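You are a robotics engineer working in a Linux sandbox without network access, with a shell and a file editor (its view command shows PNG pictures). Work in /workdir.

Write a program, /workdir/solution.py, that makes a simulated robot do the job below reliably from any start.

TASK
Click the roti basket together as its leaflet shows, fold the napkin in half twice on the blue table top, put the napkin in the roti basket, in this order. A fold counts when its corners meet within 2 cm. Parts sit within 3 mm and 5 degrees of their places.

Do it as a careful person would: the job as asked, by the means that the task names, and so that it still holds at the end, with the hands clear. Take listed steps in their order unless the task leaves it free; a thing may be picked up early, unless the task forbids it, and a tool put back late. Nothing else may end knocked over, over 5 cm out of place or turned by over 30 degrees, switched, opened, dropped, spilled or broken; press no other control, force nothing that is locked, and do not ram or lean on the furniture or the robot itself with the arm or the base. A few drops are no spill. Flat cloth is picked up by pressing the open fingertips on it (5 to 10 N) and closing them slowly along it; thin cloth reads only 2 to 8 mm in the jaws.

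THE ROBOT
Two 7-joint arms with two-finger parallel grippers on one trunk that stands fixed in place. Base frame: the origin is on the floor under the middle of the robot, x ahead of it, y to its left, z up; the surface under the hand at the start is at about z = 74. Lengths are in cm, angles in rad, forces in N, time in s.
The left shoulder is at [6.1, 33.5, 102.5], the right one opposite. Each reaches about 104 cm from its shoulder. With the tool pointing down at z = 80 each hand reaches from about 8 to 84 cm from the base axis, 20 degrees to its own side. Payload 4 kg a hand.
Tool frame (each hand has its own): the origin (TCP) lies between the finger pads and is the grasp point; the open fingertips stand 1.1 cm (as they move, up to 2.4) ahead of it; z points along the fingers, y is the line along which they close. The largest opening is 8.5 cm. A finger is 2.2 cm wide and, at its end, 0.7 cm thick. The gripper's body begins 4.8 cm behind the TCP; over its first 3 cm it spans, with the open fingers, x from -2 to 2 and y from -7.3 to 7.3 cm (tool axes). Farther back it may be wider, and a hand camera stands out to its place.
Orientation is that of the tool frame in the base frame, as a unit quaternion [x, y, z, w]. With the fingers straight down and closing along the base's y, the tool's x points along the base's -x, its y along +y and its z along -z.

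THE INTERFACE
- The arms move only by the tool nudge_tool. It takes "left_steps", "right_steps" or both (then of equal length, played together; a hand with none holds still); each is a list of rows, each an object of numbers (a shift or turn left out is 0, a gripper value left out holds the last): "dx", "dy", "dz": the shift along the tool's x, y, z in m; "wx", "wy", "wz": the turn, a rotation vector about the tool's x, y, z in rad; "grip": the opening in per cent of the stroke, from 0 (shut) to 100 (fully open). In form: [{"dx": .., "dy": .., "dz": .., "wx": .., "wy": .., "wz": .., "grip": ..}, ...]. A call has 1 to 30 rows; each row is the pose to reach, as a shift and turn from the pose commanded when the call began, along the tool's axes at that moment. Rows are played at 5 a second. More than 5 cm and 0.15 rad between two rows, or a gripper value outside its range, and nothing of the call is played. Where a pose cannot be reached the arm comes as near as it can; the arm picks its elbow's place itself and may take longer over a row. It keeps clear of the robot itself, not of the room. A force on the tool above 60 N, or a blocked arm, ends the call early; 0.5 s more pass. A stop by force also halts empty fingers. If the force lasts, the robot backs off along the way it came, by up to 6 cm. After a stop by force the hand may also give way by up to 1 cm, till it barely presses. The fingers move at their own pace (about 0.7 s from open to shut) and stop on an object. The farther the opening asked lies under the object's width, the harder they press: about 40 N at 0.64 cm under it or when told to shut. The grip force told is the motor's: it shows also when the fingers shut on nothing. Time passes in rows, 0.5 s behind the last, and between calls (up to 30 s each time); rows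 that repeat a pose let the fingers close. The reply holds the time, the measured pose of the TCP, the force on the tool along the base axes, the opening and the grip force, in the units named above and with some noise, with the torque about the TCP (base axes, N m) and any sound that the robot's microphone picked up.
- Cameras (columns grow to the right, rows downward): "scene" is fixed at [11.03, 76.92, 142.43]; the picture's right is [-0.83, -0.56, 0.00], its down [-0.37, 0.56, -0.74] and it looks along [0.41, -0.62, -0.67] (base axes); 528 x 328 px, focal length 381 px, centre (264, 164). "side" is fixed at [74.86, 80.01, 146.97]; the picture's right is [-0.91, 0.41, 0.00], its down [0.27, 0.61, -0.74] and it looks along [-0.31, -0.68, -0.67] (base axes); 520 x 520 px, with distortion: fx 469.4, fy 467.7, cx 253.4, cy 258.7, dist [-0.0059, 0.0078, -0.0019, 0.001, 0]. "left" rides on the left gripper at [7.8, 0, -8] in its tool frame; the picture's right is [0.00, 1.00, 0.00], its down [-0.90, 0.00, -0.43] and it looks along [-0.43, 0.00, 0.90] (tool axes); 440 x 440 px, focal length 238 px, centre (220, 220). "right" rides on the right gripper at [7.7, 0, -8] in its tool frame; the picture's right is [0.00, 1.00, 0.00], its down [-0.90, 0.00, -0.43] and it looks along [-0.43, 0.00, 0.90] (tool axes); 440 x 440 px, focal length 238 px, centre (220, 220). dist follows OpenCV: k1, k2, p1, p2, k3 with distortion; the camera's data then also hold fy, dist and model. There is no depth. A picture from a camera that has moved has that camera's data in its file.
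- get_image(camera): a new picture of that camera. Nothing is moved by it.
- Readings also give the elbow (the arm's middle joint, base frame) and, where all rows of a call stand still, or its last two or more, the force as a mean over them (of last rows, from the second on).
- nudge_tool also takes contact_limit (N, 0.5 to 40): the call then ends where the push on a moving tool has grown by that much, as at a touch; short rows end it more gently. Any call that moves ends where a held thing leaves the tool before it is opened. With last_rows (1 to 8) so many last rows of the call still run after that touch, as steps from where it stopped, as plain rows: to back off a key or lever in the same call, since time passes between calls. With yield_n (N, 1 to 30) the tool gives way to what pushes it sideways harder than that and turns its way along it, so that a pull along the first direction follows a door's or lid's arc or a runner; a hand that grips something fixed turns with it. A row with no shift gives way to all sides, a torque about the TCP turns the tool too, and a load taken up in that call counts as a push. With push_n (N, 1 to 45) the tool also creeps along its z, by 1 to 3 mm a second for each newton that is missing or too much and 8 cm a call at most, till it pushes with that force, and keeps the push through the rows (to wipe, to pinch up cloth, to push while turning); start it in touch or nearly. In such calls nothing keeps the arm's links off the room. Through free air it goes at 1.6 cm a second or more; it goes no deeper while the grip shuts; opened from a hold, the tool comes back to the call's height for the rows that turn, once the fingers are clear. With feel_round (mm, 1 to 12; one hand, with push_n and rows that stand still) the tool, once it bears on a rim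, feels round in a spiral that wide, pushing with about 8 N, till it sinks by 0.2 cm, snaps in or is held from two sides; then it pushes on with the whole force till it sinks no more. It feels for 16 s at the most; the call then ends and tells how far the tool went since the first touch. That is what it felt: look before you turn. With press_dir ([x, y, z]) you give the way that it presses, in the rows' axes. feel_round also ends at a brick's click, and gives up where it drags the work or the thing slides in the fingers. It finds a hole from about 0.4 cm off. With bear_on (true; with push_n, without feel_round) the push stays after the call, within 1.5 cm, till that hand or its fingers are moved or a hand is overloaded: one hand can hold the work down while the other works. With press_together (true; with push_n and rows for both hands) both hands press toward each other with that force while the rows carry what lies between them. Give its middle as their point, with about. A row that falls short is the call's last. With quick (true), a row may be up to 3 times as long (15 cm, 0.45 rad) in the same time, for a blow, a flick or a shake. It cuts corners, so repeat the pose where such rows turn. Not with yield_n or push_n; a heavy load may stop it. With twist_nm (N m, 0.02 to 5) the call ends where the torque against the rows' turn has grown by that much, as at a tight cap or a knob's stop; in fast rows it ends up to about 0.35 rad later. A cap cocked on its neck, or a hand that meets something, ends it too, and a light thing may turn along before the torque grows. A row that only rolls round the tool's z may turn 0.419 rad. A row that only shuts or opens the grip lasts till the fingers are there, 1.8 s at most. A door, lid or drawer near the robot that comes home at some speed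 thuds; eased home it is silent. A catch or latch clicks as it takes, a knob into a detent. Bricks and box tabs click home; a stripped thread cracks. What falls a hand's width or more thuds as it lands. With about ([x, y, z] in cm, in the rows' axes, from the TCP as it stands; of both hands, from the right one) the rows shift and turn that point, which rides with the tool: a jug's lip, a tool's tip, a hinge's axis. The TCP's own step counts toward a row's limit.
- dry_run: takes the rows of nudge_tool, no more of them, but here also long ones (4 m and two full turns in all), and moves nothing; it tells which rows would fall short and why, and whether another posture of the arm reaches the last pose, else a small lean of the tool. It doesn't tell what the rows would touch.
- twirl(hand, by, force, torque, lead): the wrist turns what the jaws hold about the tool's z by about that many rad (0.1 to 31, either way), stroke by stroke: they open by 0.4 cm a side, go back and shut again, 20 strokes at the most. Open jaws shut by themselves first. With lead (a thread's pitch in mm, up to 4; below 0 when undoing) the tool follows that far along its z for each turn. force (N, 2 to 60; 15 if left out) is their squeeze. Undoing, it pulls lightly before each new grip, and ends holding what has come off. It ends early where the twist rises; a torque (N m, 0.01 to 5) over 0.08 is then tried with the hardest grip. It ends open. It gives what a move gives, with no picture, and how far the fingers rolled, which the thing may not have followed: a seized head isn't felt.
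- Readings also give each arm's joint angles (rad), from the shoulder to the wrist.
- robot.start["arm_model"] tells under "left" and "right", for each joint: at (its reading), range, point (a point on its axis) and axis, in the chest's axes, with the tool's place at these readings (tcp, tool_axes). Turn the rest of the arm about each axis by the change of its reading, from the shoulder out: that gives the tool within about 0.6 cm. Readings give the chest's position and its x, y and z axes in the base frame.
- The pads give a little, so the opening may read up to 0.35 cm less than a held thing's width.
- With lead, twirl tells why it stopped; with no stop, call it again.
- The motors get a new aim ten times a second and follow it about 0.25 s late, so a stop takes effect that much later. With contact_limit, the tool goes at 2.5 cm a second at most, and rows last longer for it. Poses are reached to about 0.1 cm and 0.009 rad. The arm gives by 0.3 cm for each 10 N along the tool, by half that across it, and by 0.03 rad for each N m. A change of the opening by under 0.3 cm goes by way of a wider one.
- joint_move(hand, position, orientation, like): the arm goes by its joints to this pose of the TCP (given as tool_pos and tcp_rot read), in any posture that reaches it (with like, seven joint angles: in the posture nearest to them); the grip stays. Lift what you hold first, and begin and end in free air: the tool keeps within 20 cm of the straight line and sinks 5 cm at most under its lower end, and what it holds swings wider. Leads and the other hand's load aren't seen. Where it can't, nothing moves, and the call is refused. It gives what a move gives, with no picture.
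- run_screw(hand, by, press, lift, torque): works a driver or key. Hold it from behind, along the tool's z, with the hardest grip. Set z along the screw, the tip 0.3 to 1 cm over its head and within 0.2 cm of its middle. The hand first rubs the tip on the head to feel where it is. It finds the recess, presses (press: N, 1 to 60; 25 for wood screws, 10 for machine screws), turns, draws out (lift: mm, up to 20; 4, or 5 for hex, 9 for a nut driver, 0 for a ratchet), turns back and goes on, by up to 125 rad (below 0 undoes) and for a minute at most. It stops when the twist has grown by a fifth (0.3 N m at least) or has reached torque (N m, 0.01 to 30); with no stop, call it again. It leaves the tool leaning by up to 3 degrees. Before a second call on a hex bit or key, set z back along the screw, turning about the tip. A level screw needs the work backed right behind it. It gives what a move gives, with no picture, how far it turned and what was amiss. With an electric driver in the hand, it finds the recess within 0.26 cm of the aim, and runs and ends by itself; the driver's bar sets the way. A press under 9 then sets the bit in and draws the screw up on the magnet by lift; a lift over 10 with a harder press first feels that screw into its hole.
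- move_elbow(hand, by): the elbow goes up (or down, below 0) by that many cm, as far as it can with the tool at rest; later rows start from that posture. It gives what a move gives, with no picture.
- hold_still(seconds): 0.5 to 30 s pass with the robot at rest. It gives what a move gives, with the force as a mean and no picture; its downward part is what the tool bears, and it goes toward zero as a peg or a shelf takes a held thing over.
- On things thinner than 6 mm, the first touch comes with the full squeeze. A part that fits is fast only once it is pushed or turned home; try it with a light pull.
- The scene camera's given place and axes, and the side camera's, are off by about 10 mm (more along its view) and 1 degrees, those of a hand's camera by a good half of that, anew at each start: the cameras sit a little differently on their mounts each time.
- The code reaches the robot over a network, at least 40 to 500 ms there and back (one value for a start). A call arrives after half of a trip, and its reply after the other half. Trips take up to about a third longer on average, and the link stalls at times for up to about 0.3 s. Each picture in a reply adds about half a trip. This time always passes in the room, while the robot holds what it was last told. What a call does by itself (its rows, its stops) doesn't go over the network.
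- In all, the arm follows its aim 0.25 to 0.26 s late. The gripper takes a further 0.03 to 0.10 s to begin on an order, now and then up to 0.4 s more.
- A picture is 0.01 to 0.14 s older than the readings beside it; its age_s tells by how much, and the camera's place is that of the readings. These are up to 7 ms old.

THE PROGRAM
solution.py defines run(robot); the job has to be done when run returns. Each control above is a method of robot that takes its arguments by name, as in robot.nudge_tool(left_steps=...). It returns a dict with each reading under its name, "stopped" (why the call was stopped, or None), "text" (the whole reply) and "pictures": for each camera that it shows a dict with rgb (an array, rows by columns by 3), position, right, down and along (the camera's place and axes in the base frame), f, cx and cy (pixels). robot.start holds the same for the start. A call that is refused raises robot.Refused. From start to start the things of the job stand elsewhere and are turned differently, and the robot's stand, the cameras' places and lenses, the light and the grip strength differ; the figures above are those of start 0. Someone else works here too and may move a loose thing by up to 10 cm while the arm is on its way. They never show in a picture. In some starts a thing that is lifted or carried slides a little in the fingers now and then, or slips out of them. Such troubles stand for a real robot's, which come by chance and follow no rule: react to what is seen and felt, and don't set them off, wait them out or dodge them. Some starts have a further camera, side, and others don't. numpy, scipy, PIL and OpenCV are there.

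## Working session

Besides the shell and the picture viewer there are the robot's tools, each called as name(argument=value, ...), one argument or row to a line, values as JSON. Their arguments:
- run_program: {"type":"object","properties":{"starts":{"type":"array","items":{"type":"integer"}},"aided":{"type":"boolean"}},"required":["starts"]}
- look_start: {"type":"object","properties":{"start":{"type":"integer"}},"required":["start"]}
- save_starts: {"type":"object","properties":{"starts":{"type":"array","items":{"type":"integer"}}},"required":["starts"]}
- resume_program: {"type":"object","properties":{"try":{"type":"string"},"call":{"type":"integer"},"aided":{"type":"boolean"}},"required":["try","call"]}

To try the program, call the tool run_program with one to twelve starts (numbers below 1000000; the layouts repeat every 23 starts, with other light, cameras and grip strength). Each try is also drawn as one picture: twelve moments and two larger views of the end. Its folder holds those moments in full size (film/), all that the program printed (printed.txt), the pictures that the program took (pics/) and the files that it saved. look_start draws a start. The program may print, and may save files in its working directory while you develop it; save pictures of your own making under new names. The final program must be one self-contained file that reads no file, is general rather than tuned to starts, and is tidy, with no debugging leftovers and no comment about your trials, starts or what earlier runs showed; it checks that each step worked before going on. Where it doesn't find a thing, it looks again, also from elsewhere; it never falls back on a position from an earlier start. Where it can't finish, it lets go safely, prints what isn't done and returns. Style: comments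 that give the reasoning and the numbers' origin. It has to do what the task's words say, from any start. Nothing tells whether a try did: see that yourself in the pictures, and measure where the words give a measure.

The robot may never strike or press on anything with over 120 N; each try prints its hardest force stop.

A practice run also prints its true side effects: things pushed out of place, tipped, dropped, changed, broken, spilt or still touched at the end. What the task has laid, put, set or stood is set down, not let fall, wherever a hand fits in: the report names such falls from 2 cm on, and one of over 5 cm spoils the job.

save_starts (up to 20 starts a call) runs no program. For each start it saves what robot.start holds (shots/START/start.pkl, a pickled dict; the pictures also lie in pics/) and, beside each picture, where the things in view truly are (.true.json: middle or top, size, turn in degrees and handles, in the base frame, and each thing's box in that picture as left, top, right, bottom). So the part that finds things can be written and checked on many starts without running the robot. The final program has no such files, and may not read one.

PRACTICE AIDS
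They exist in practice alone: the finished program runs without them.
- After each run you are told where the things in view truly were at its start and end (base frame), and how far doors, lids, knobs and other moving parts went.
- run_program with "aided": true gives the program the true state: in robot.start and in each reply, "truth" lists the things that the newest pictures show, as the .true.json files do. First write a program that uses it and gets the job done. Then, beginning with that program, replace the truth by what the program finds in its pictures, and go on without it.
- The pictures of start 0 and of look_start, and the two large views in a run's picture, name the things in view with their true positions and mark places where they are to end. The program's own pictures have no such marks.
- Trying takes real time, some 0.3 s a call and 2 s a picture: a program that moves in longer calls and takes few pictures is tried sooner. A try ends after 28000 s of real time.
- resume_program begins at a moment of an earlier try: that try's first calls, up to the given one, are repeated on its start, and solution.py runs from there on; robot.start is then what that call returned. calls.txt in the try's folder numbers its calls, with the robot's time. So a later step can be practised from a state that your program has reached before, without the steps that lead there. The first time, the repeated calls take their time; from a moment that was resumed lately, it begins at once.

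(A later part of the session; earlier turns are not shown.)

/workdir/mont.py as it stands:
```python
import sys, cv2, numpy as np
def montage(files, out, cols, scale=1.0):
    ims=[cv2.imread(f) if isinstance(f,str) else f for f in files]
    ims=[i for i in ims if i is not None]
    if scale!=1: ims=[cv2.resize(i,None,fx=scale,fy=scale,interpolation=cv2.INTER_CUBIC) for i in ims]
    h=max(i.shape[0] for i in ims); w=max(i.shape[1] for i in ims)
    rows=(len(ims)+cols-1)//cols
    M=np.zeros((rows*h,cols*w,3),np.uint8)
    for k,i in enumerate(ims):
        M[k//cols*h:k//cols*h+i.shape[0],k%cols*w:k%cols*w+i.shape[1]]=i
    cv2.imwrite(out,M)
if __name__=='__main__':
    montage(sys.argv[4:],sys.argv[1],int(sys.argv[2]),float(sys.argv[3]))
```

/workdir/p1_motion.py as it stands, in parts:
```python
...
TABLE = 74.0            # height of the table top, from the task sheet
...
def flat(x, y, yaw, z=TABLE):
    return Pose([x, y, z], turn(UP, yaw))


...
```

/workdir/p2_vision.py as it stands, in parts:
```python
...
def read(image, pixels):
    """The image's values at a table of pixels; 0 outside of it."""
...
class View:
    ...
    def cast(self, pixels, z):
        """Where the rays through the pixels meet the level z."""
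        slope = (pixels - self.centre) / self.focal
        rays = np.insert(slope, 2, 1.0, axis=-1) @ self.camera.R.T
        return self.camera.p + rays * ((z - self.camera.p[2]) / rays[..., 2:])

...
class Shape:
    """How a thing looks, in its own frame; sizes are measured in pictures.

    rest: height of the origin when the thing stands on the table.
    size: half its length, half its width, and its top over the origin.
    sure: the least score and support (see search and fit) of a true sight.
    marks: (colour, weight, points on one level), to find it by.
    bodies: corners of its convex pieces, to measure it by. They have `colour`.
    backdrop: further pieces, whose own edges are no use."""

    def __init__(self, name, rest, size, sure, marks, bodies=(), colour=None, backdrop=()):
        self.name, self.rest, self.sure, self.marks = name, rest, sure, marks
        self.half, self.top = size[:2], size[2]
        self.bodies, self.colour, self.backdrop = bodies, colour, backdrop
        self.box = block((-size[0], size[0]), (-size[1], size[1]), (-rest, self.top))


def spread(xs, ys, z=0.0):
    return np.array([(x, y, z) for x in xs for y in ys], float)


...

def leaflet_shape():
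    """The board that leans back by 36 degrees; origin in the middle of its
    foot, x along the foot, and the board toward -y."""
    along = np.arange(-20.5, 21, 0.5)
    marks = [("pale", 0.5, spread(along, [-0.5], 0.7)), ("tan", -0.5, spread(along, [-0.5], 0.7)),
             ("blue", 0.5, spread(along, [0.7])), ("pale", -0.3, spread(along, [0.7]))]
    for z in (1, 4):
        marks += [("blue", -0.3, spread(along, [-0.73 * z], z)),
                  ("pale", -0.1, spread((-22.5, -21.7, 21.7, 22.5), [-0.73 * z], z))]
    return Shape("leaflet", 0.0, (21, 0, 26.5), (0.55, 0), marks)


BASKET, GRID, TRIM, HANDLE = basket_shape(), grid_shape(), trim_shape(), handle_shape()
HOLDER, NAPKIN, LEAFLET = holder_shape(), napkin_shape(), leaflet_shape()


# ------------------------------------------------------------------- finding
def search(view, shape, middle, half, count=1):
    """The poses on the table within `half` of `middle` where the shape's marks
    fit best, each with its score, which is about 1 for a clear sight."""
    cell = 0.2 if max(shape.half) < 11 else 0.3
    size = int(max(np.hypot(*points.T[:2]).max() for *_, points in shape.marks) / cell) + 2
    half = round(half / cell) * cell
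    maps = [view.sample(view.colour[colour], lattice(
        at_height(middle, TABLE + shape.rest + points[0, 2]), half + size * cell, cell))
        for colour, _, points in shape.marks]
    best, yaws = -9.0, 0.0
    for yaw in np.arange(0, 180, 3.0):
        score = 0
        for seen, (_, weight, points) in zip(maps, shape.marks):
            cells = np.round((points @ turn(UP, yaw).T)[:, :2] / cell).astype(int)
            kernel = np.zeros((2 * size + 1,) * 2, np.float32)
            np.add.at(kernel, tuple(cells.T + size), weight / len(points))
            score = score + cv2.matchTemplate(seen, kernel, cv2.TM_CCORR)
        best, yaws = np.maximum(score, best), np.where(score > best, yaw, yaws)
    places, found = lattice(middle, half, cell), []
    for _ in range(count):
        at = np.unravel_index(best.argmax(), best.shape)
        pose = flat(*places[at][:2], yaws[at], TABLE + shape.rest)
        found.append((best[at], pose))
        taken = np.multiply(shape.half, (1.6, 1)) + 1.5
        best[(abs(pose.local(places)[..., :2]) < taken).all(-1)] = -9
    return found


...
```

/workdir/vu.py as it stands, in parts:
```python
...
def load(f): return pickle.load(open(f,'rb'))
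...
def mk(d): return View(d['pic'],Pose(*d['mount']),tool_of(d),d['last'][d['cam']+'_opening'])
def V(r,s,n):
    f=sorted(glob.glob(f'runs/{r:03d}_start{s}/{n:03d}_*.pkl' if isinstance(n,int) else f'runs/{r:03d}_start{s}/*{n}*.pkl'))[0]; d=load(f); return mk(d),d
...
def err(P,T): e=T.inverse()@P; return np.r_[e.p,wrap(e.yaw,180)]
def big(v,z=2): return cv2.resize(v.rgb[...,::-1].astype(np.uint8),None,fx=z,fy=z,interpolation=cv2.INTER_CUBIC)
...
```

```bash
cd /workdir; cat mockb.py; cat L; cat vu.py | head -60
```

```text
"""assembly planning against a fake robot, with the true places"""
import pickle,sys,os,json,glob,time
for f in('p1_motion.py','p2_vision.py','p3_scene.py','p4_basket.py','p5_cloth.py','p6_main.py'): exec(open(f).read())
np.set_printoptions(precision=1,suppress=True,linewidth=200)
G=globals(); Rot=Rotation
src=open('mock.py').read(); exec(src[src.index('class R:'):src.index('r=R(int')])
def tpose(t):
    n=t['name']; x,y,z=t['centre']
    if 'leaflet' in n: return flat(x,y,t['yaw']+180)@flat(0,9.65,0,0)
    dy,dz={'steam grid':(90,-0.0),'rim trim':(0,0.7),'basket handle':(90,2.05),'roti basket':(0,-2.2)}[n]
    return flat(x,y,t['yaw']+dy,z+dz)
class FV:
    def __init__(s,a,h): s.tool=s.camera=a.pose(h)
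    def hide(s,*p): pass
Scene.look=lambda s,h:FV(s.arms,h)
def same(s,v,sh,e,start=None): s.loose[sh]=[e]+[p for p in s.loose[sh] if p is not e]; return e
Scene.locate=Scene.refine=Scene.confirm=same
Assembly.close_on=lambda *a:None
Folding.check_hold=lambda *a:None
search=lambda v,sh,p,h:[(1,sc.loose[NAPKIN][0])]
def cloth_points(v,m,half,z): return flat(m[0],m[1],0,z).point(frame(*[15.2 if half==18 else 7]*2,0,0.1))
fit=lambda v,sh,p,*a:(p,1.0)
Arms.heard=lambda s,x:True
ch=Assembly.choose
def choose(s,part,seats):
    t=time.time(); pose,p=ch(s,part,seats); Arms.opening=lambda a,h:part.width; z=(pose@p.take).R[:,2]
    print(f"  {part.shape.name:6s} {p.hand:5s} cost {p.cost:5.2f} at {pose.p[:2]} {pose.yaw:4.0f} lean x{np.degrees(np.arcsin(z[0])):3.0f} y{np.degrees(np.arcsin(z[1])):3.0f} cam {(pose@p.take).yaw:4.0f}->{(p.goal@p.hold).yaw:4.0f} to {p.goal.p} {p.goal.yaw:4.0f} {'' if p.seat else 'STOP'} {time.time()-t:.1f}s")
    if p.cost>2:
        b=gripper(part.gape); a=s.arms; T=pose@p.take; Q=p.goal@p.hold; L=s.lift(part,pose)[-1]
        print('      take',np.array(a.posture(p.hand,T)),np.array(a.posture(p.hand,T.shifted(L))),{sh.name:round(s.scene.clearance(T.point(b),[pose]+[x for x in s.scene.loose if x is not sh]),1) for sh in(BASKET,LEAFLET,HANDLE)},'goal',np.array(a.posture(p.hand,Q)),np.array(a.posture(p.hand,Q.shifted(s.aside(part,p.goal,p.hold)))),'leaf',[(l.p,round(l.yaw)) for l in s.scene.loose[LEAFLET]])
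    return pose,p
Assembly.choose=choose
for n in map(int,sys.argv[1:]):
    r=R(n); T=[t for f in glob.glob(f'shots/{n}/pics/*.true.json') for t in json.load(open(f))['things']]
    T+=[t for f in glob.glob(f'runs/034_start{n}/0[1-9]*.pkl') for t in pickle.load(open(f,'rb'))['truth'] if 'leaflet' in t['name']]
    D={(t['name'],tuple(t['centre'][:2])):t for t in T if 'centre' in t}
    sc=Scene(Arms(r)); top=[t for t in T if t['name']=='blue table top'][0]['top']; sc.near_edge=top[0]-34.8; sc.right_end=top[1]-61
    for sh,nm in((BASKET,'roti basket'),(GRID,'steam grid'),(TRIM,'rim trim'),(HANDLE,'basket handle'),(LEAFLET,'roti basket leaflet')): sc.loose[sh]=[tpose(t) for (k,_),t in D.items() if k==nm]
    sc.loose[LEAFLET]=sc.loose[LEAFLET][:1]; sc.loose[HOLDER]=[flat(top[0]-2,top[1]+37,0,74.8)]
    c=np.array([t for t in T if t['name']=='napkin'][0]['own_corners']); sc.loose[NAPKIN]=[flat(*c.mean(0)[:2],azimuth(c[1]-c[0]+c[2]-c[3]),74.1)]
    print('##',n,'E',sc.near_edge,'leaflet',len(sc.loose[LEAFLET]),'F',places(sc)[1].p[:2])
    A,F=Assembly(sc),Folding(sc); A.install(GRIDS); A.install(TRIMS); A.move_basket(places(sc)[1]); A.install(HANDLES); n0=r.n; F.fold(places(sc)[0]); F.put_in(); print('   cloth',[(k[0]-n0,k[1][0],float(v[0]),v[1].round().tolist(),v[2].round().tolist()) for k,v in r.worst.items() if k[0]>n0 and v[0]>0.9])
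    w=[(k,v) for k,v in r.worst.items() if v[0]>0.93 and k[0]>4]
    if w: print('   STRAIN',len(w),*max(w,key=lambda kv:kv[1][0]))
#!/bin/sh
r=$1; shift
for s in "$@"; do echo "#### $s"; sed 's/np.float64//g; s/stopped in row/S/; s/ \[\]$//' runs/${r}_start$s/log.txt | grep -v '^  File\|^    [a-z~^]\|^Trace' | cut -c1-${W:-170}; done
# offline prelude for pkl files of dev2.py
import itertools,glob,pickle,sys,time,os
for f in('p1_motion.py','p2_vision.py','p3_scene.py','p4_basket.py'): exec(open(f).read())
np.set_printoptions(precision=2,suppress=True,linewidth=200)
from mont import montage
def load(f): return pickle.load(open(f,'rb'))
SH={s.name:s for s in(BASKET,GRID,TRIM,HANDLE,HOLDER,NAPKIN,LEAFLET)}
NAME={'basket':'roti basket','grid':'steam grid','trim':'rim trim','handle':'basket handle'}
def tpose(t):
    n=t['name']; x,y,z=t['centre']
    dy,dz={'steam grid':(90,-0.05),'rim trim':(0,0.65),'basket handle':(90,2.05),'roti basket':(0,-2.25)}[n]
    return flat(x,y,t['yaw']+dy,z+dz)
def tru(d,name): return [t for t in d['truth'] if t['name']==name and 'centre' in t]
def tool_of(d): h=d['cam']; return Pose(d['last'][h+'_tool_pos'],Rotation.from_quat(d['last'][h+'_tcp_rot']).as_matrix())
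def mk(d): return View(d['pic'],Pose(*d['mount']),tool_of(d),d['last'][d['cam']+'_opening'])
def V(r,s,n):
    f=sorted(glob.glob(f'runs/{r:03d}_start{s}/{n:03d}_*.pkl' if isinstance(n,int) else f'runs/{r:03d}_start{s}/*{n}*.pkl'))[0]; d=load(f); return mk(d),d
def nums(P): return np.r_[P.p,np.degrees(Rotation.from_matrix(P.R).as_rotvec())]
def err(P,T): e=T.inverse()@P; return np.r_[e.p,wrap(e.yaw,180)]
def big(v,z=2): return cv2.resize(v.rgb[...,::-1].astype(np.uint8),None,fx=z,fy=z,interpolation=cv2.INTER_CUBIC)
def overlay(v,z=2,crop=None,im=None):
    im=big(v,z) if im is None else im; px,out,off,w,g,_=v.last
    for p,o,f,ww,gg in zip(px,out,off,w,g):
        q=(p+(f+gg)*o+.5)*z-.5; cv2.circle(im,tuple(int(x) for x in np.round(q)),1,(0,200,0) if ww>.5 and abs(gg)<1 else (255,0,255) if ww>.5 else (0,255,255),-1)
    return im if crop is None else im[crop[1]*z:crop[3]*z,crop[0]*z:crop[2]*z]
class FA:
    pass
def scene_of(d):
    s=Scene(FA()); s.near_edge,s.right_end=d['bounds']
    for n,v in d['loose'].items(): s.loose[SH[n]]=[Pose(*x) for x in v]
    s.seated=[(SH[n],Pose(*x)) for n,x in d['seated']]
    return s
def heldpose(r,s,n):
    for f in sorted(glob.glob(f'runs/{r:03d}_start{s}/*measure_held*.pkl'))[::-1]:
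        if int(os.path.basename(f)[:3])<=n:
            h=load(f)['held']; return SH[h[0]],Pose(*h[2])
```

```bash
cd /workdir && python - <<'E'
import json,glob
for s in range(23):
    T={}
    for f in glob.glob(f'shots/{s}/pics/*.true.json'):
        d=json.load(open(f))
        d=d if isinstance(d,list) else d.get('things',d)
        for t in d: T.setdefault(t['name'],[]); T[t['name']]+= [t] if all(t.get('centre')!=u.get('centre') for u in T[t['name']]) else []
    if s==0: print({k:v[0] for k,v in T.items()})
    print(s,{k:[(t.get('centre'),t.get('yaw')) for t in v] for k,v in T.items() if 'leaf' in k or k not in('steam grid','rim trim','basket handle','roti basket','napkin') and 'hold' not in k})
E
```

```text
{'roti basket': {'name': 'roti basket', 'centre': [57.6, -37.9, 76.2], 'size': [23.4, 20.8, 4.5], 'yaw': -93.0, 'tilt': 0, 'foot_top_z': [74.0, 78.5], 'box': [94, 147, 183, 212]}, 'steam grid': {'name': 'steam grid', 'centre': [49.2, 22.5, 74.8], 'size': [9.5, 19.5, 1.7], 'yaw': 91.0, 'tilt': 0, 'foot_top_z': [74.0, 75.7], 'box': [199, 289, 306, 354]}, 'basket handle': {'name': 'basket handle', 'centre': [68.0, 33.8, 77.2], 'size': [1.4, 7.8, 5.5], 'yaw': -90.0, 'tilt': 0, 'foot_top_z': [74.5, 80.0], 'box': [158, 376, 202, 404]}, 'rim trim': {'name': 'rim trim', 'centre': [43.7, -29.8, 74.6], 'size': [17.0, 1.2, 1.3], 'yaw': -89.0, 'tilt': 0, 'foot_top_z': [74.0, 75.3], 'box': [182, 169, 206, 203]}, 'napkin': {'name': 'napkin', 'centre': [57.6, -2.8, 74.0], 'corners': [[41.2, 12.2, 74.1], [42.6, -18.0, 74.1], [73.0, -17.3, 74.2], [71.6, 13.0, 74.1]], 'top_z': 74.2, 'own_corners': [[41.2, 12.2, 74.1], [42.6, -18.0, 74.1], [73.0, -17.3, 74.2], [71.6, 13.0, 74.1]], 'lies_open': 1.0, 'box': [98, 207, 266, 324]}, 'blue table top': {'name': 'blue table top', 'top':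 [70.0, -6.7, 74.0], 'size': [121.5, 68.0], 'yaw': -90.0}, 'roti basket leaflet': {'name': 'roti basket leaflet', 'centre': [86.2, 4.4, 87.3], 'size': [42.0, 19.3, 26.5], 'yaw': -90.0, 'tilt': 0, 'foot_top_z': [74.0, 100.5], 'box': [-14, 172, 121, 420]}}
0 {'blue table top': [(None, -90.0)], 'roti basket leaflet': [([86.2, 4.4, 87.3], -90.0)]}
1 {'blue table top': [(None, -90.0)]}
2 {'blue table top': [(None, -90.0)]}
3 {'blue table top': [(None, -90.0)]}
4 {'blue table top': [(None, -90.0)], 'roti basket leaflet': [([86.1, -7.0, 87.3], -94.0)]}
5 {'blue table top': [(None, -90.0)], 'roti basket leaflet': [([83.1, 13.9, 87.3], -92.0)]}
6 {'blue table top': [(None, -90.0)]}
7 {'blue table top': [(None, -90.0)]}
8 {'blue table top': [(None, -90.0)], 'roti basket leaflet': [([87.4, -4.2, 87.3], -87.0)]}
9 {'blue table top': [(None, -90.0)]}
10 {'blue table top': [(None, -90.0)], 'roti basket leaflet': [([76.1, -2.8, 87.3], -90.0)]}
11 {'blue table top': [(None, -90.0)], 'roti basket leaflet': [([89.7, -9.7, 87.3], -95.0)]}
12 {'blue table top': [(None, -90.0)], 'roti basket leaflet': [([83.7, -14.1, 87.3], -101.0)]}
13 {'blue table top': [(None, -90.0)]}
14 {'blue table top': [(None, -90.0)]}
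15 {'blue table top': [(None, -90.0)]}
16 {'blue table top': [(None, -90.0)]}
17 {'blue table top': [(None, -90.0)]}
18 {'blue table top': [(None, -90.0)], 'roti basket leaflet': [([80.6, -5.7, 87.3], -87.0)]}
19 {'blue table top': [(None, -90.0)], 'roti basket leaflet': [([85.8, -3.3, 87.3], -96.0)]}
20 {'blue table top': [(None, -90.0)], 'roti basket leaflet': [([81.3, 2.7, 87.3], -86.0)]}
21 {'blue table top': [(None, -90.0)], 'roti basket leaflet': [([77.5, -2.1, 87.3], -84.0)]}
22 {'blue table top': [(None, -90.0)], 'roti basket leaflet': [([91.2, -1.8, 87.3], -87.0)]}
```

```bash
cd /workdir && grep -h "sight leaflet" runs/037_start*/log.txt | grep -v '\[\]' ; for s in 0 1 2 3 4 5 8 9 10 13 18 19; do python - $s <<'E'
import sys,glob,pickle
s=sys.argv[1]
L=[t for f in glob.glob(f'/workdir/runs/037_start{s}/*.pkl') for t in pickle.load(open(f,'rb'))['truth'] if 'leaflet' in t['name']]
d=pickle.load(open(sorted(glob.glob(f'/workdir/runs/037_start{s}/*.pkl'))[-1],'rb'))
print(s,L[0]['centre'] if L else None,L[0]['yaw'] if L else None,d['bounds'],[p[0].round(1) for p in d['loose']['leaflet']])
E
done; cat mock.py | head -60
```

```text
   014 sight leaflet [(0.88, [76.6, 2.5], 90)]
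   015 sight leaflet [(1.0, [76.0, 4.2], 90), (0.62, [94.9, 26.4], 3), (0.59, [50.8, 12.6], 0)]
   014 sight leaflet [(0.55, [48.2, -7.3], 96)]
   020 sight leaflet [(0.6, [91.3, -30.3], 162)]
   014 sight leaflet [(0.95, [66.2, -3.3], 90)]
   015 sight leaflet [(0.89, [66.0, -2.3], 90), (0.63, [41.1, 12.7], 0)]
   014 sight leaflet [(1.0, [82.1, -3.1], 96)]
   015 sight leaflet [(0.98, [82.2, -3.2], 96), (0.59, [56.1, 2.8], 0), (0.58, [89.1, 18.4], 6)]
   016 sight leaflet [(0.55, [67.4, -28.5], 177)]
   014 sight leaflet [(0.99, [70.9, -6.7], 93), (0.57, [66.4, 8.3], 177)]
   015 sight leaflet [(0.9, [71.0, -5.1], 93)]
   014 sight leaflet [(0.99, [76.4, -2.6], 84), (0.67, [80.0, -23.9], 174)]
   015 sight leaflet [(1.0, [76.4, -2.3], 84), (0.62, [50.9, 7.9], 0)]
   014 sight leaflet [(0.99, [76.0, -2.9], 93), (0.59, [51.1, -13.1], 177)]
   015 sight leaflet [(1.0, [76.1, -2.9], 93), (0.67, [80.3, 18.4], 3)]
   014 sight leaflet [(0.67, [82.2, 2.8], 84)]
   015 sight leaflet [(1.0, [82.6, 13.8], 87), (0.68, [97.6, -15.6], 153), (0.61, [99.1, 37.8], 12)]
   016 sight leaflet [(0.6, [66.1, -8.4], 177)]
   017 sight leaflet [(0.57, [46.7, 14.5], 96), (0.55, [56.0, 35.8], 6)]
   018 sight leaflet [(0.63, [91.5, -8.0], 177)]
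   014 sight leaflet [(1.0, [76.8, -6.1], 87)]
   015 sight leaflet [(0.89, [76.4, -5.5], 87), (0.61, [50.6, 7.7], 0)]
   014 sight leaflet [(0.9, [71.3, -57.8], 0), (0.66, [72.5, -1.1], 87)]
   015 sight leaflet [(1.0, [73.5, 14.3], 87), (0.65, [87.0, -14.8], 150)]
   014 sight leaflet [(1.0, [77.6, -4.3], 93)]
   015 sight leaflet [(1.0, [78.0, -4.5], 93), (0.58, [52.2, 9.0], 3)]
   014 sight leaflet [(1.0, [87.5, -13.3], 87)]
   015 sight leaflet [(0.86, [87.7, -12.1], 87), (0.59, [46.6, -2.2], 93), (0.58, [55.9, 7.7], 0)]
   016 sight leaflet [(0.58, [64.8, -23.3], 177)]
0 [86.2, 4.4, 87.3] -90.0 (np.float64(35.0), np.float64(-69.0)) [array([76. ,  4.2, 74. ])]
1 [87.7, -4.9, 87.3] -90.0 (np.float64(35.0), np.float64(-72.5)) [array([ 91.3, -30.3,  74. ])]
2 [85.8, -2.8, 87.3] -86.0 (np.float64(35.0), np.float64(-68.0)) [array([76.1, -2.9, 74. ])]
3 [92.4, 13.4, 87.3] -92.0 (np.float64(39.5), np.float64(-56.5)) [array([82.6, 13.8, 74. ])]
4 [86.1, -7.0, 87.3] -94.0 (np.float64(29.5), np.float64(-72.5)) [array([76.8, -6.1, 74. ])]
5 [83.1, 13.9, 87.3] -92.0 (np.float64(30.0), np.float64(-58.5)) [array([73.5, 14.3, 74. ])]
8 [87.4, -4.2, 87.3] -87.0 (np.float64(35.0), np.float64(-68.5)) [array([78. , -4.5, 74. ])]
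9 [97.2, -14.0, 87.3] -93.0 (np.float64(39.5), np.float64(-71.0)) [array([ 87.5, -13.3,  74. ])]
10 [76.1, -2.8, 87.3] -90.0 (np.float64(24.5), np.float64(-68.0)) [array([66.2, -3.3, 74. ])]
13 [91.8, -2.2, 87.3] -84.0 (np.float64(39.5), np.float64(-72.5)) [array([82.1, -3.1, 74. ])]
18 [80.6, -5.7, 87.3] -87.0 (np.float64(25.5), np.float64(-72.5)) [array([70.9, -6.7, 74. ])]
19 [85.8, -3.3, 87.3] -96.0 (np.float64(35.0), np.float64(-71.5)) [array([76.4, -2.3, 74. ])]
"""Plays solution.py against a fake robot that only moves, and reports the worst strain."""
import pickle,sys,os,numpy as np
from scipy.spatial.transform import Rotation as Rot
src=open('solution.py').read(); G={}; exec(src,G)
class R:
    def __init__(s,n):
        s.start=pickle.load(open(f'shots/{n}/start.pkl','rb')); s.r=dict(s.start); s.r.update(stopped=None,text=''); s.a=G['Arms'](s); s.n=0; s.worst={}
    def chk(s,h,P):
        st=s.a.strain(h,P)
        if st>s.worst.get((s.n,h),(0.75,))[0]: s.worst[s.n,h]=(round(st,2),P.p,np.array(s.a.posture(h,P)))
    def put(s,h,P): s.r[h+'_tool_pos']=P.p.tolist(); s.r[h+'_tcp_rot']=Rot.from_matrix(P.R).as_quat().tolist(); q=list(s.r[h+'_joint angles']); q[6]=np.radians(s.a.posture(h,P)[2])*s.a.roll_sign[h]; s.r[h+'_joint angles']=q
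    def nudge_tool(s,**k):
        s.n+=1; s.a.reply=s.r
        for h in('left','right'):
            if h+'_steps' in k:
                P0=s.a.pose(h); assert len(k[h+'_steps'])<=30,'rows'; Q=P0
                for row in k[h+'_steps']:
                    P=P0@G['Pose']([100*row.get(x,0) for x in('dx','dy','dz')],Rot.from_rotvec([row.get(x,0) for x in('wx','wy','wz')]).as_matrix()); s.chk(h,P)
                    assert np.linalg.norm(P.p-Q.p)<5 and Rot.from_matrix(Q.R.T@P.R).magnitude()<0.15,'step'; Q=P
                s.put(h,P)
        return dict(s.r)
    def joint_move(s,hand,position,orientation,like):
        s.n+=1; P=G['Pose'](position,Rot.from_quat(orientation).as_matrix()); s.chk(hand,P); s.put(hand,P); return dict(s.r)
r=R(int(sys.argv[1])); st=eval(sys.argv[3])
def nap(a,name=None,cam=None):
    c=np.array(st.get(name,st[None]),float); a.truth=[dict(name='napkin',centre=0,corners=st.get('K'))]; return c
G['nap']=nap; G['say']=lambda *a:None; G['shot']=lambda *a:None
G['main'](r,int(sys.argv[2]))
for k,v in r.worst.items(): print(k,*v)
```

```bash
cd /workdir && cat > t26.py <<'E'
exec(open('vu.py').read())
ims=[]
for n in (14,15):
    v,d=V(37,1,n); ims.append(big(v,1))
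    m=v.cast(v.centre-(0,50),TABLE)
    print(m,[(round(float(a),2),p.p[:2],round(p.yaw)) for a,p in search(v,LEAFLET,m,38,3)])
cv2.imwrite('tmp.png',np.hstack(ims))
E
python t26.py; grep -h "sight" runs/037_start1/log.txt | head -40 | cut -c1-150
```

```text
[ 62.92 -27.15  74.  ] [(0.55, array([48.22, -7.35]), 96), (0.51, array([45.22,  4.05]), 177), (0.47, array([101.02, -55.65]), 90)]
[62.32 21.96 74.  ] [(0.55, array([47.92, -3.54]), 93), (0.52, array([95.92, 15.96]), 0), (0.48, array([77.62, -4.44]), 90)]
   003 sight napkin [(0.87, [63.4, -14.1], 3)]
   014 sight leaflet [(0.55, [48.2, -7.3], 96)]
   014 sight basket [(1.92, [55.6, -45.5], 94)]
   014 sight napkin []
   014 sight holder []
   014 sight grid []
   014 sight trim [(1.95, [77.8, -49.5], 145)]
   015 sight leaflet []
   015 sight basket []
   015 sight napkin []
   015 sight holder [(0.97, [67.7, 20.4], 0)]
   015 sight grid [(1.68, [48.7, 29.7], 133)]
   015 sight trim []
   016 sight leaflet []
   016 sight basket [(1.65, [55.8, -45.6], 94)]
   016 sight napkin []
   016 sight holder []
   016 sight grid []
   016 sight trim [(1.78, [38.9, -46.0], 69)]
   017 sight leaflet []
   017 sight basket []
   017 sight napkin []
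   017 sight holder [(0.89, [67.8, 20.2], 177)]
   017 sight grid [(1.86, [48.7, 29.7], 133)]
   017 sight trim []
   018 sight leaflet []
   018 sight basket [(1.49, [55.8, -45.8], 94)]
   018 sight napkin []
   018 sight holder []
   018 sight grid []
   018 sight trim [(1.77, [77.8, -49.5], 145), (1.68, [39.0, -46.3], 69)]
   019 sight leaflet []
   019 sight basket []
   019 sight napkin []
   019 sight holder [(0.81, [67.6, 20.7], 0)]
   019 sight grid [(1.62, [48.7, 29.7], 133)]
   019 sight trim []
   020 sight leaflet [(0.6, [91.3, -30.3], 162)]
   020 sight basket [(1.26, [56.1, -45.8], 95)]
   020 sight napkin [(0.83, [63.7, -13.5], 3)]
```

View /workdir/tmp.png

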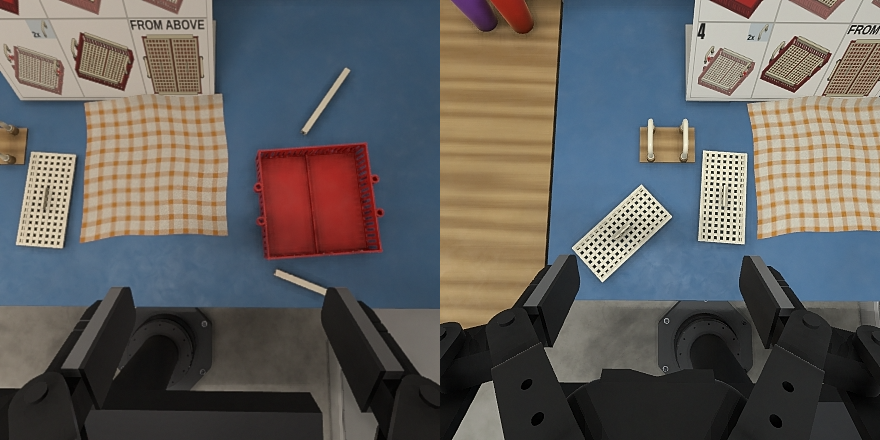

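```bash
cd /workdir && cat t25.py; ls runs | sed 's/_start.*//' | uniq -c | tail -8; ls runs/036_start*/ | head -30
```

```text
exec(open('vu.py').read())
# survey thresholds with the new outlines
for dn in sorted(glob.glob('runs/036_start*')):
    for f in sorted(glob.glob(dn+'/*survey*.pkl'))[1:3]:
        d=load(f); v=mk(d); mid=v.cast(v.centre-(0,50),TABLE); out=[]; sc=scene_of(d)
        for sh in (BASKET,GRID,TRIM):
            T=[tpose(t) for t in tru(d,NAME[sh.name])]
            for score,p in search(v,sh,mid,38,3):
                if score<sh.sure[0]-0.12: continue
                p,sup=fit(v,sh,p,STANDING); e=min([distance(p,t) for t in T]+[99])
                out.append(f"{sh.name[0]} {score:.2f}/{sup:.2f}{'+' if score>=sh.sure[0] and sup>=sh.sure[1] and sc.on_table(v,sh,p) else '-'} e{e:.1f}")
        print(f[9:],' | '.join(out))
     12 030
     12 031
     12 032
     12 033
     12 034
      2 035
     12 036
     12 037
runs/036_start0/:
001_first_look_l.pkl
001_first_look_l.png
002_first_look_r.pkl
002_first_look_r.png
003_survey_r.pkl
003_survey_r.png
004_calibrate_l.pkl
004_calibrate_l.png
005_calibrate_l.pkl
005_calibrate_l.png
006_calibrate_l.pkl
006_calibrate_l.png
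007_calibrate_l.pkl
007_calibrate_l.png
008_calibrate_l.pkl
008_calibrate_l.png
009_calibrate_r.pkl
009_calibrate_r.png
010_calibrate_r.pkl
010_calibrate_r.png
011_calibrate_r.pkl
011_calibrate_r.png
012_calibrate_r.pkl
012_calibrate_r.png
013_calibrate_r.pkl
013_calibrate_r.png
014_survey_r.pkl
014_survey_r.png
015_survey_l.pkl
```

```bash
cd /workdir && python - <<'E'
import re
s=open('p2_vision.py').read()
s=s.replace('''    backdrop: further pieces, whose own edges are no use."""

    def __init__(self, name, rest, size, sure, marks, bodies=(), colour=None, backdrop=()):
        self.name, self.rest, self.sure, self.marks = name, rest, sure, marks
''','''    backdrop: further pieces, whose own edges are no use.
    yaws: the turns that it may have."""

    def __init__(self, name, rest, size, sure, marks, bodies=(), colour=None,
                 backdrop=(), yaws=range(0, 180, 3)):
        self.name, self.rest, self.sure, self.marks = name, rest, sure, marks
        self.yaws = yaws
''')
s=s.replace("    for yaw in np.arange(0, 180, 3.0):\n        score = 0","    for yaw in shape.yaws:\n        score = 0")
old=s[s.index('def leaflet_shape():'):s.index('BASKET, GRID, TRIM, HANDLE = ')]
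new='''def leaflet_shape():
    """The board that faces the robot and leans back by 36 degrees; origin in
    the middle of its foot, x along the foot, and the board toward -y. In front
    of it is the table or the napkin."""
    along = np.arange(-20.5, 21, 0.5)
    foot, front = spread(along, [-0.5], 0.7), spread(along, (0.7, 1.4, 2.1))
    marks = [("pale", 0.5, foot), ("tan", -0.7, foot),
             ("blue", 0.4, front), ("tan", 0.7, front), ("pale", -0.1, front)]
    for z in (1, 4):
        board = spread(along, [-0.73 * z], z)
        marks += [("blue", -0.3, board), ("tan", -0.3, board),
                  ("pale", -0.15, spread((-22.5, -21.7, 21.7, 22.5), [-0.73 * z], z))]
    return Shape("leaflet", 0.0, (21, 0, 26.5), (0.5, 0), marks, yaws=range(63, 120, 3))


'''
s=s.replace(old,new)
open('p2_vision.py','w').write(s)
E
cat > t26.py <<'E'
exec(open('vu.py').read())
for dn in sorted(glob.glob('runs/03[67]_start*')):
    L=[t for f in glob.glob(dn+'/*.pkl') for t in load(f)['truth'] if 'leaflet' in t['name'] and 'centre' in t]
    T=flat(*L[0]['centre'][:2],L[0]['yaw']+180)@flat(0,9.65,0,0) if L else None
    for f in sorted(glob.glob(dn+'/*survey*.pkl'))[1:3]:
        d=load(f); v=mk(d); m=v.cast(v.centre-(0,50),TABLE)
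        print(f[5:],' | '.join(f"{a:.2f} x-E {p.p[0]-d['bounds'][0]:.0f} e {err(p,T)[[0,1,3]].round(0) if T else ''}" for a,p in search(v,LEAFLET,m,38,3) if a>0.3))
E
python t26.py
```

```text
036_start0/014_survey_r.pkl 0.74 x-E 42 e [-1.  0.  0.] | 0.52 x-E 43 e [-1. -1. -6.] | 0.47 x-E 9 e [-22.  33.  -3.]
036_start0/015_survey_l.pkl 0.84 x-E 41 e [-0.  0.  0.] | 0.57 x-E 43 e [-0. -1. -3.] | 0.45 x-E 58 e [-12. -17.  -9.]
036_start10/014_survey_r.pkl 0.84 x-E 41 e [-0.  1.  0.] | 0.62 x-E 43 e [ 0. -1.  0.] | 0.51 x-E 63 e [ -1. -21. -21.]
036_start13/014_survey_r.pkl 0.85 x-E 42 e [0. 0. 0.] | 0.59 x-E 44 e [ 0. -1.  0.] | 0.47 x-E 10 e [-14.  34.  -3.]
036_start13/015_survey_l.pkl 0.82 x-E 43 e [ 0. -0.  0.] | 0.55 x-E 44 e [ 1. -2. -6.] | 0.46 x-E 18 e [ 1. 24. -3.]
036_start16/014_survey_r.pkl 0.85 x-E 41 e [0. 0. 0.] | 0.52 x-E 42 e [ 3. -1. -6.] | 0.43 x-E 60 e [ -2. -19. -18.]
036_start16/015_survey_l.pkl 0.83 x-E 41 e [2. 0. 0.] | 0.57 x-E 43 e [ 2. -2. -6.] | 0.47 x-E 49 e [  2.  -8. -24.]
036_start18/014_survey_r.pkl 0.85 x-E 45 e [0. 0. 0.] | 0.61 x-E 46 e [ 1. -1.  0.] | 0.54 x-E 20 e [ 5. 25. -3.]
036_start18/015_survey_l.pkl 0.85 x-E 45 e [0. 0. 0.] | 0.66 x-E 47 e [ 1. -2. -3.] | 0.56 x-E 21 e [ 6. 25. -3.]
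036_start19/014_survey_r.pkl 0.81 x-E 42 e [-0. -1.  0.] | 0.50 x-E 60 e [ -1. -19. -21.] | 0.46 x-E 9 e [-4. 32.  6.]
036_start19/015_survey_l.pkl 0.83 x-E 42 e [ 0. -0.  0.] | 0.51 x-E 43 e [ 0. -2. -6.] | 0.46 x-E 12 e [-0. 30.  9.]
036_start2/014_survey_r.pkl 0.83 x-E 41 e [-0. -0.  2.] | 0.48 x-E 62 e [ -1. -21. -22.] | 0.48 x-E 42 e [ 9. -1. -4.]
036_start2/015_survey_l.pkl 0.86 x-E 41 e [ 1. -0. -1.] | 0.57 x-E 43 e [ 1. -2. -7.] | 0.48 x-E 48 e [  2.  -7. -22.]
036_start3/014_survey_r.pkl 0.62 x-E 42 e [-15.   0.  -1.] | 0.45 x-E 44 e [-4. -1. -4.] | 0.39 x-E 10 e [-6. 33.  2.]
036_start3/015_survey_l.pkl 0.83 x-E 43 e [-0.  0. -1.] | 0.49 x-E 60 e [ -8. -17. -10.] | 0.46 x-E 58 e [ -8. -15.  -1.]
036_start4/014_survey_r.pkl 0.85 x-E 47 e [0. 0. 1.] | 0.54 x-E 9 e [ 1. 38.  7.] | 0.53 x-E 49 e [ 5. -2. -8.]
036_start4/015_survey_l.pkl 0.85 x-E 47 e [ 1. -0.  1.] | 0.60 x-E 9 e [ 3. 38.  7.] | 0.58 x-E 49 e [ 0. -2. -5.]
036_start6/014_survey_r.pkl 0.83 x-E 46 e [-1. -0.  0.] | 0.55 x-E 62 e [  0. -16.  -3.] | 0.52 x-E 47 e [-1. -2. -6.]
036_start6/015_survey_l.pkl 0.86 x-E 45 e [-0.  0.  0.] | 0.56 x-E 47 e [ 0. -2. -6.] | 0.54 x-E 12 e [-5. 33.  3.]
036_start7/014_survey_r.pkl 0.73 x-E 43 e [-2.  0.  1.] | 0.53 x-E 45 e [-0. -2. -5.] | 0.51 x-E 58 e [ -1. -14.  -5.]
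036_start7/015_survey_l.pkl 0.85 x-E 44 e [ 0. -0. -2.] | 0.51 x-E 45 e [ 0. -2. -5.] | 0.45 x-E 59 e [-11. -17. -11.]
036_start9/014_survey_r.pkl 0.84 x-E 48 e [-0. -0.  0.] | 0.55 x-E 65 e [ -2. -17.  -3.] | 0.48 x-E 50 e [ 4. -2. -3.]
036_start9/015_survey_l.pkl 0.73 x-E 48 e [ 1. -0.  0.] | 0.51 x-E 9 e [11. 39.  3.] | 0.49 x-E 50 e [ 0. -2.  6.]
037_start0/014_survey_r.pkl 0.75 x-E 42 e [-1. -0.  0.] | 0.53 x-E 43 e [-1. -2. -6.] | 0.46 x-E 9 e [-22.  33.  -3.]
037_start0/015_survey_l.pkl 0.84 x-E 41 e [-0.  1.  0.] | 0.69 x-E 43 e [-0. -1. -3.] | 0.45 x-E 59 e [-11. -17.  -9.]
037_start1/014_survey_r.pkl 0.59 x-E 43 e [-0. -0.  3.] | 0.54 x-E 15 e [-2. 28.  3.] | 0.48 x-E 61 e [ -0. -18. -15.]
037_start1/015_survey_l.pkl 0.64 x-E 43 e [0. 0. 0.] | 0.54 x-E 15 e [-2. 28.  6.] | 0.46 x-E 41 e [ 2.  2. -9.]
037_start10/014_survey_r.pkl 0.79 x-E 42 e [-0. -0.  0.] | 0.53 x-E 54 e [ -1. -12.   0.] | 0.47 x-E 52 e [ -3. -10.   9.]
037_start10/015_survey_l.pkl 0.78 x-E 42 e [ 0. -0.  0.] | 0.50 x-E 48 e [  2.  -6. -21.] | 0.50 x-E 44 e [ 4. -2. -9.]
037_start13/014_survey_r.pkl 0.84 x-E 42 e [0. 0. 0.] | 0.66 x-E 44 e [ 0. -1.  0.] | 0.49 x-E 64 e [ -2. -22. -24.]
037_start13/015_survey_l.pkl 0.81 x-E 42 e [0. 0. 0.] | 0.66 x-E 44 e [ 0. -1. -3.] | 0.46 x-E 18 e [ 1. 25. -3.]
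037_start18/014_survey_r.pkl 0.85 x-E 45 e [-0.  0.  0.] | 0.58 x-E 47 e [ 0. -1. -3.] | 0.52 x-E 20 e [ 4. 25. -3.]
037_start18/015_survey_l.pkl 0.80 x-E 46 e [ 1. -1.  0.] | 0.59 x-E 21 e [ 6. 24. -3.] | 0.54 x-E 48 e [ 2. -2. -9.]
037_start19/014_survey_r.pkl 0.80 x-E 42 e [-0. -1.  0.] | 0.51 x-E 60 e [ -1. -19. -21.] | 0.46 x-E 9 e [-4. 32.  6.]
037_start19/015_survey_l.pkl 0.82 x-E 42 e [-0. -1.  0.] | 0.47 x-E 43 e [-0. -2. -6.] | 0.46 x-E 18 e [-1. 24.  9.]
037_start2/014_survey_r.pkl 0.84 x-E 41 e [-0. -0.  2.] | 0.47 x-E 43 e [ 0. -2. -7.] | 0.45 x-E 61 e [ -1. -20. -25.]
037_start2/015_survey_l.pkl 0.86 x-E 41 e [ 1. -0. -1.] | 0.57 x-E 43 e [ 1. -2. -7.] | 0.48 x-E 48 e [  2.  -7. -22.]
037_start3/014_survey_r.pkl 0.60 x-E 43 e [-11.   0.  -4.] | 0.38 x-E 10 e [-6. 33.  2.] | 0.37 x-E 66 e [-73. -26. -10.]
037_start3/015_survey_l.pkl 0.83 x-E 43 e [-0. -0. -1.] | 0.49 x-E 60 e [ -8. -17. -10.] | 0.48 x-E 58 e [ -8. -15.  -1.]
037_start4/014_survey_r.pkl 0.85 x-E 47 e [ 0. -0.  1.] | 0.53 x-E 61 e [ -0. -14.   1.] | 0.51 x-E 49 e [ 5. -2. -2.]
037_start4/015_survey_l.pkl 0.77 x-E 47 e [1. 0. 1.] | 0.61 x-E 49 e [ 6. -1. -2.] | 0.51 x-E 62 e [ 54. -11.   4.]
037_start5/014_survey_r.pkl 0.55 x-E 42 e [-16.   0.  -1.] | 0.43 x-E 59 e [-16. -16.  17.] | 0.41 x-E 63 e [-52. -21.  -1.]
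037_start5/015_survey_l.pkl 0.84 x-E 44 e [ 0. -0. -1.] | 0.47 x-E 58 e [ -8. -15. -10.] | 0.46 x-E 46 e [  6.  -2. -10.]
037_start8/014_survey_r.pkl 0.81 x-E 43 e [0. 0. 0.] | 0.49 x-E 58 e [ -0. -16.  -3.] | 0.47 x-E 45 e [  7.  -3. -12.]
037_start8/015_survey_l.pkl 0.85 x-E 43 e [ 1. -0.  0.] | 0.52 x-E 45 e [ 1. -2. -9.] | 0.47 x-E 7 e [31. 35. -3.]
037_start9/014_survey_r.pkl 0.84 x-E 48 e [ 0. -0.  0.] | 0.55 x-E 65 e [ -1. -17.  -3.] | 0.48 x-E 10 e [ 8. 39.  3.]
037_start9/015_survey_l.pkl 0.74 x-E 48 e [ 1. -0.  0.] | 0.52 x-E 9 e [10. 39.  3.] | 0.50 x-E 50 e [ 1. -2.  6.]
```

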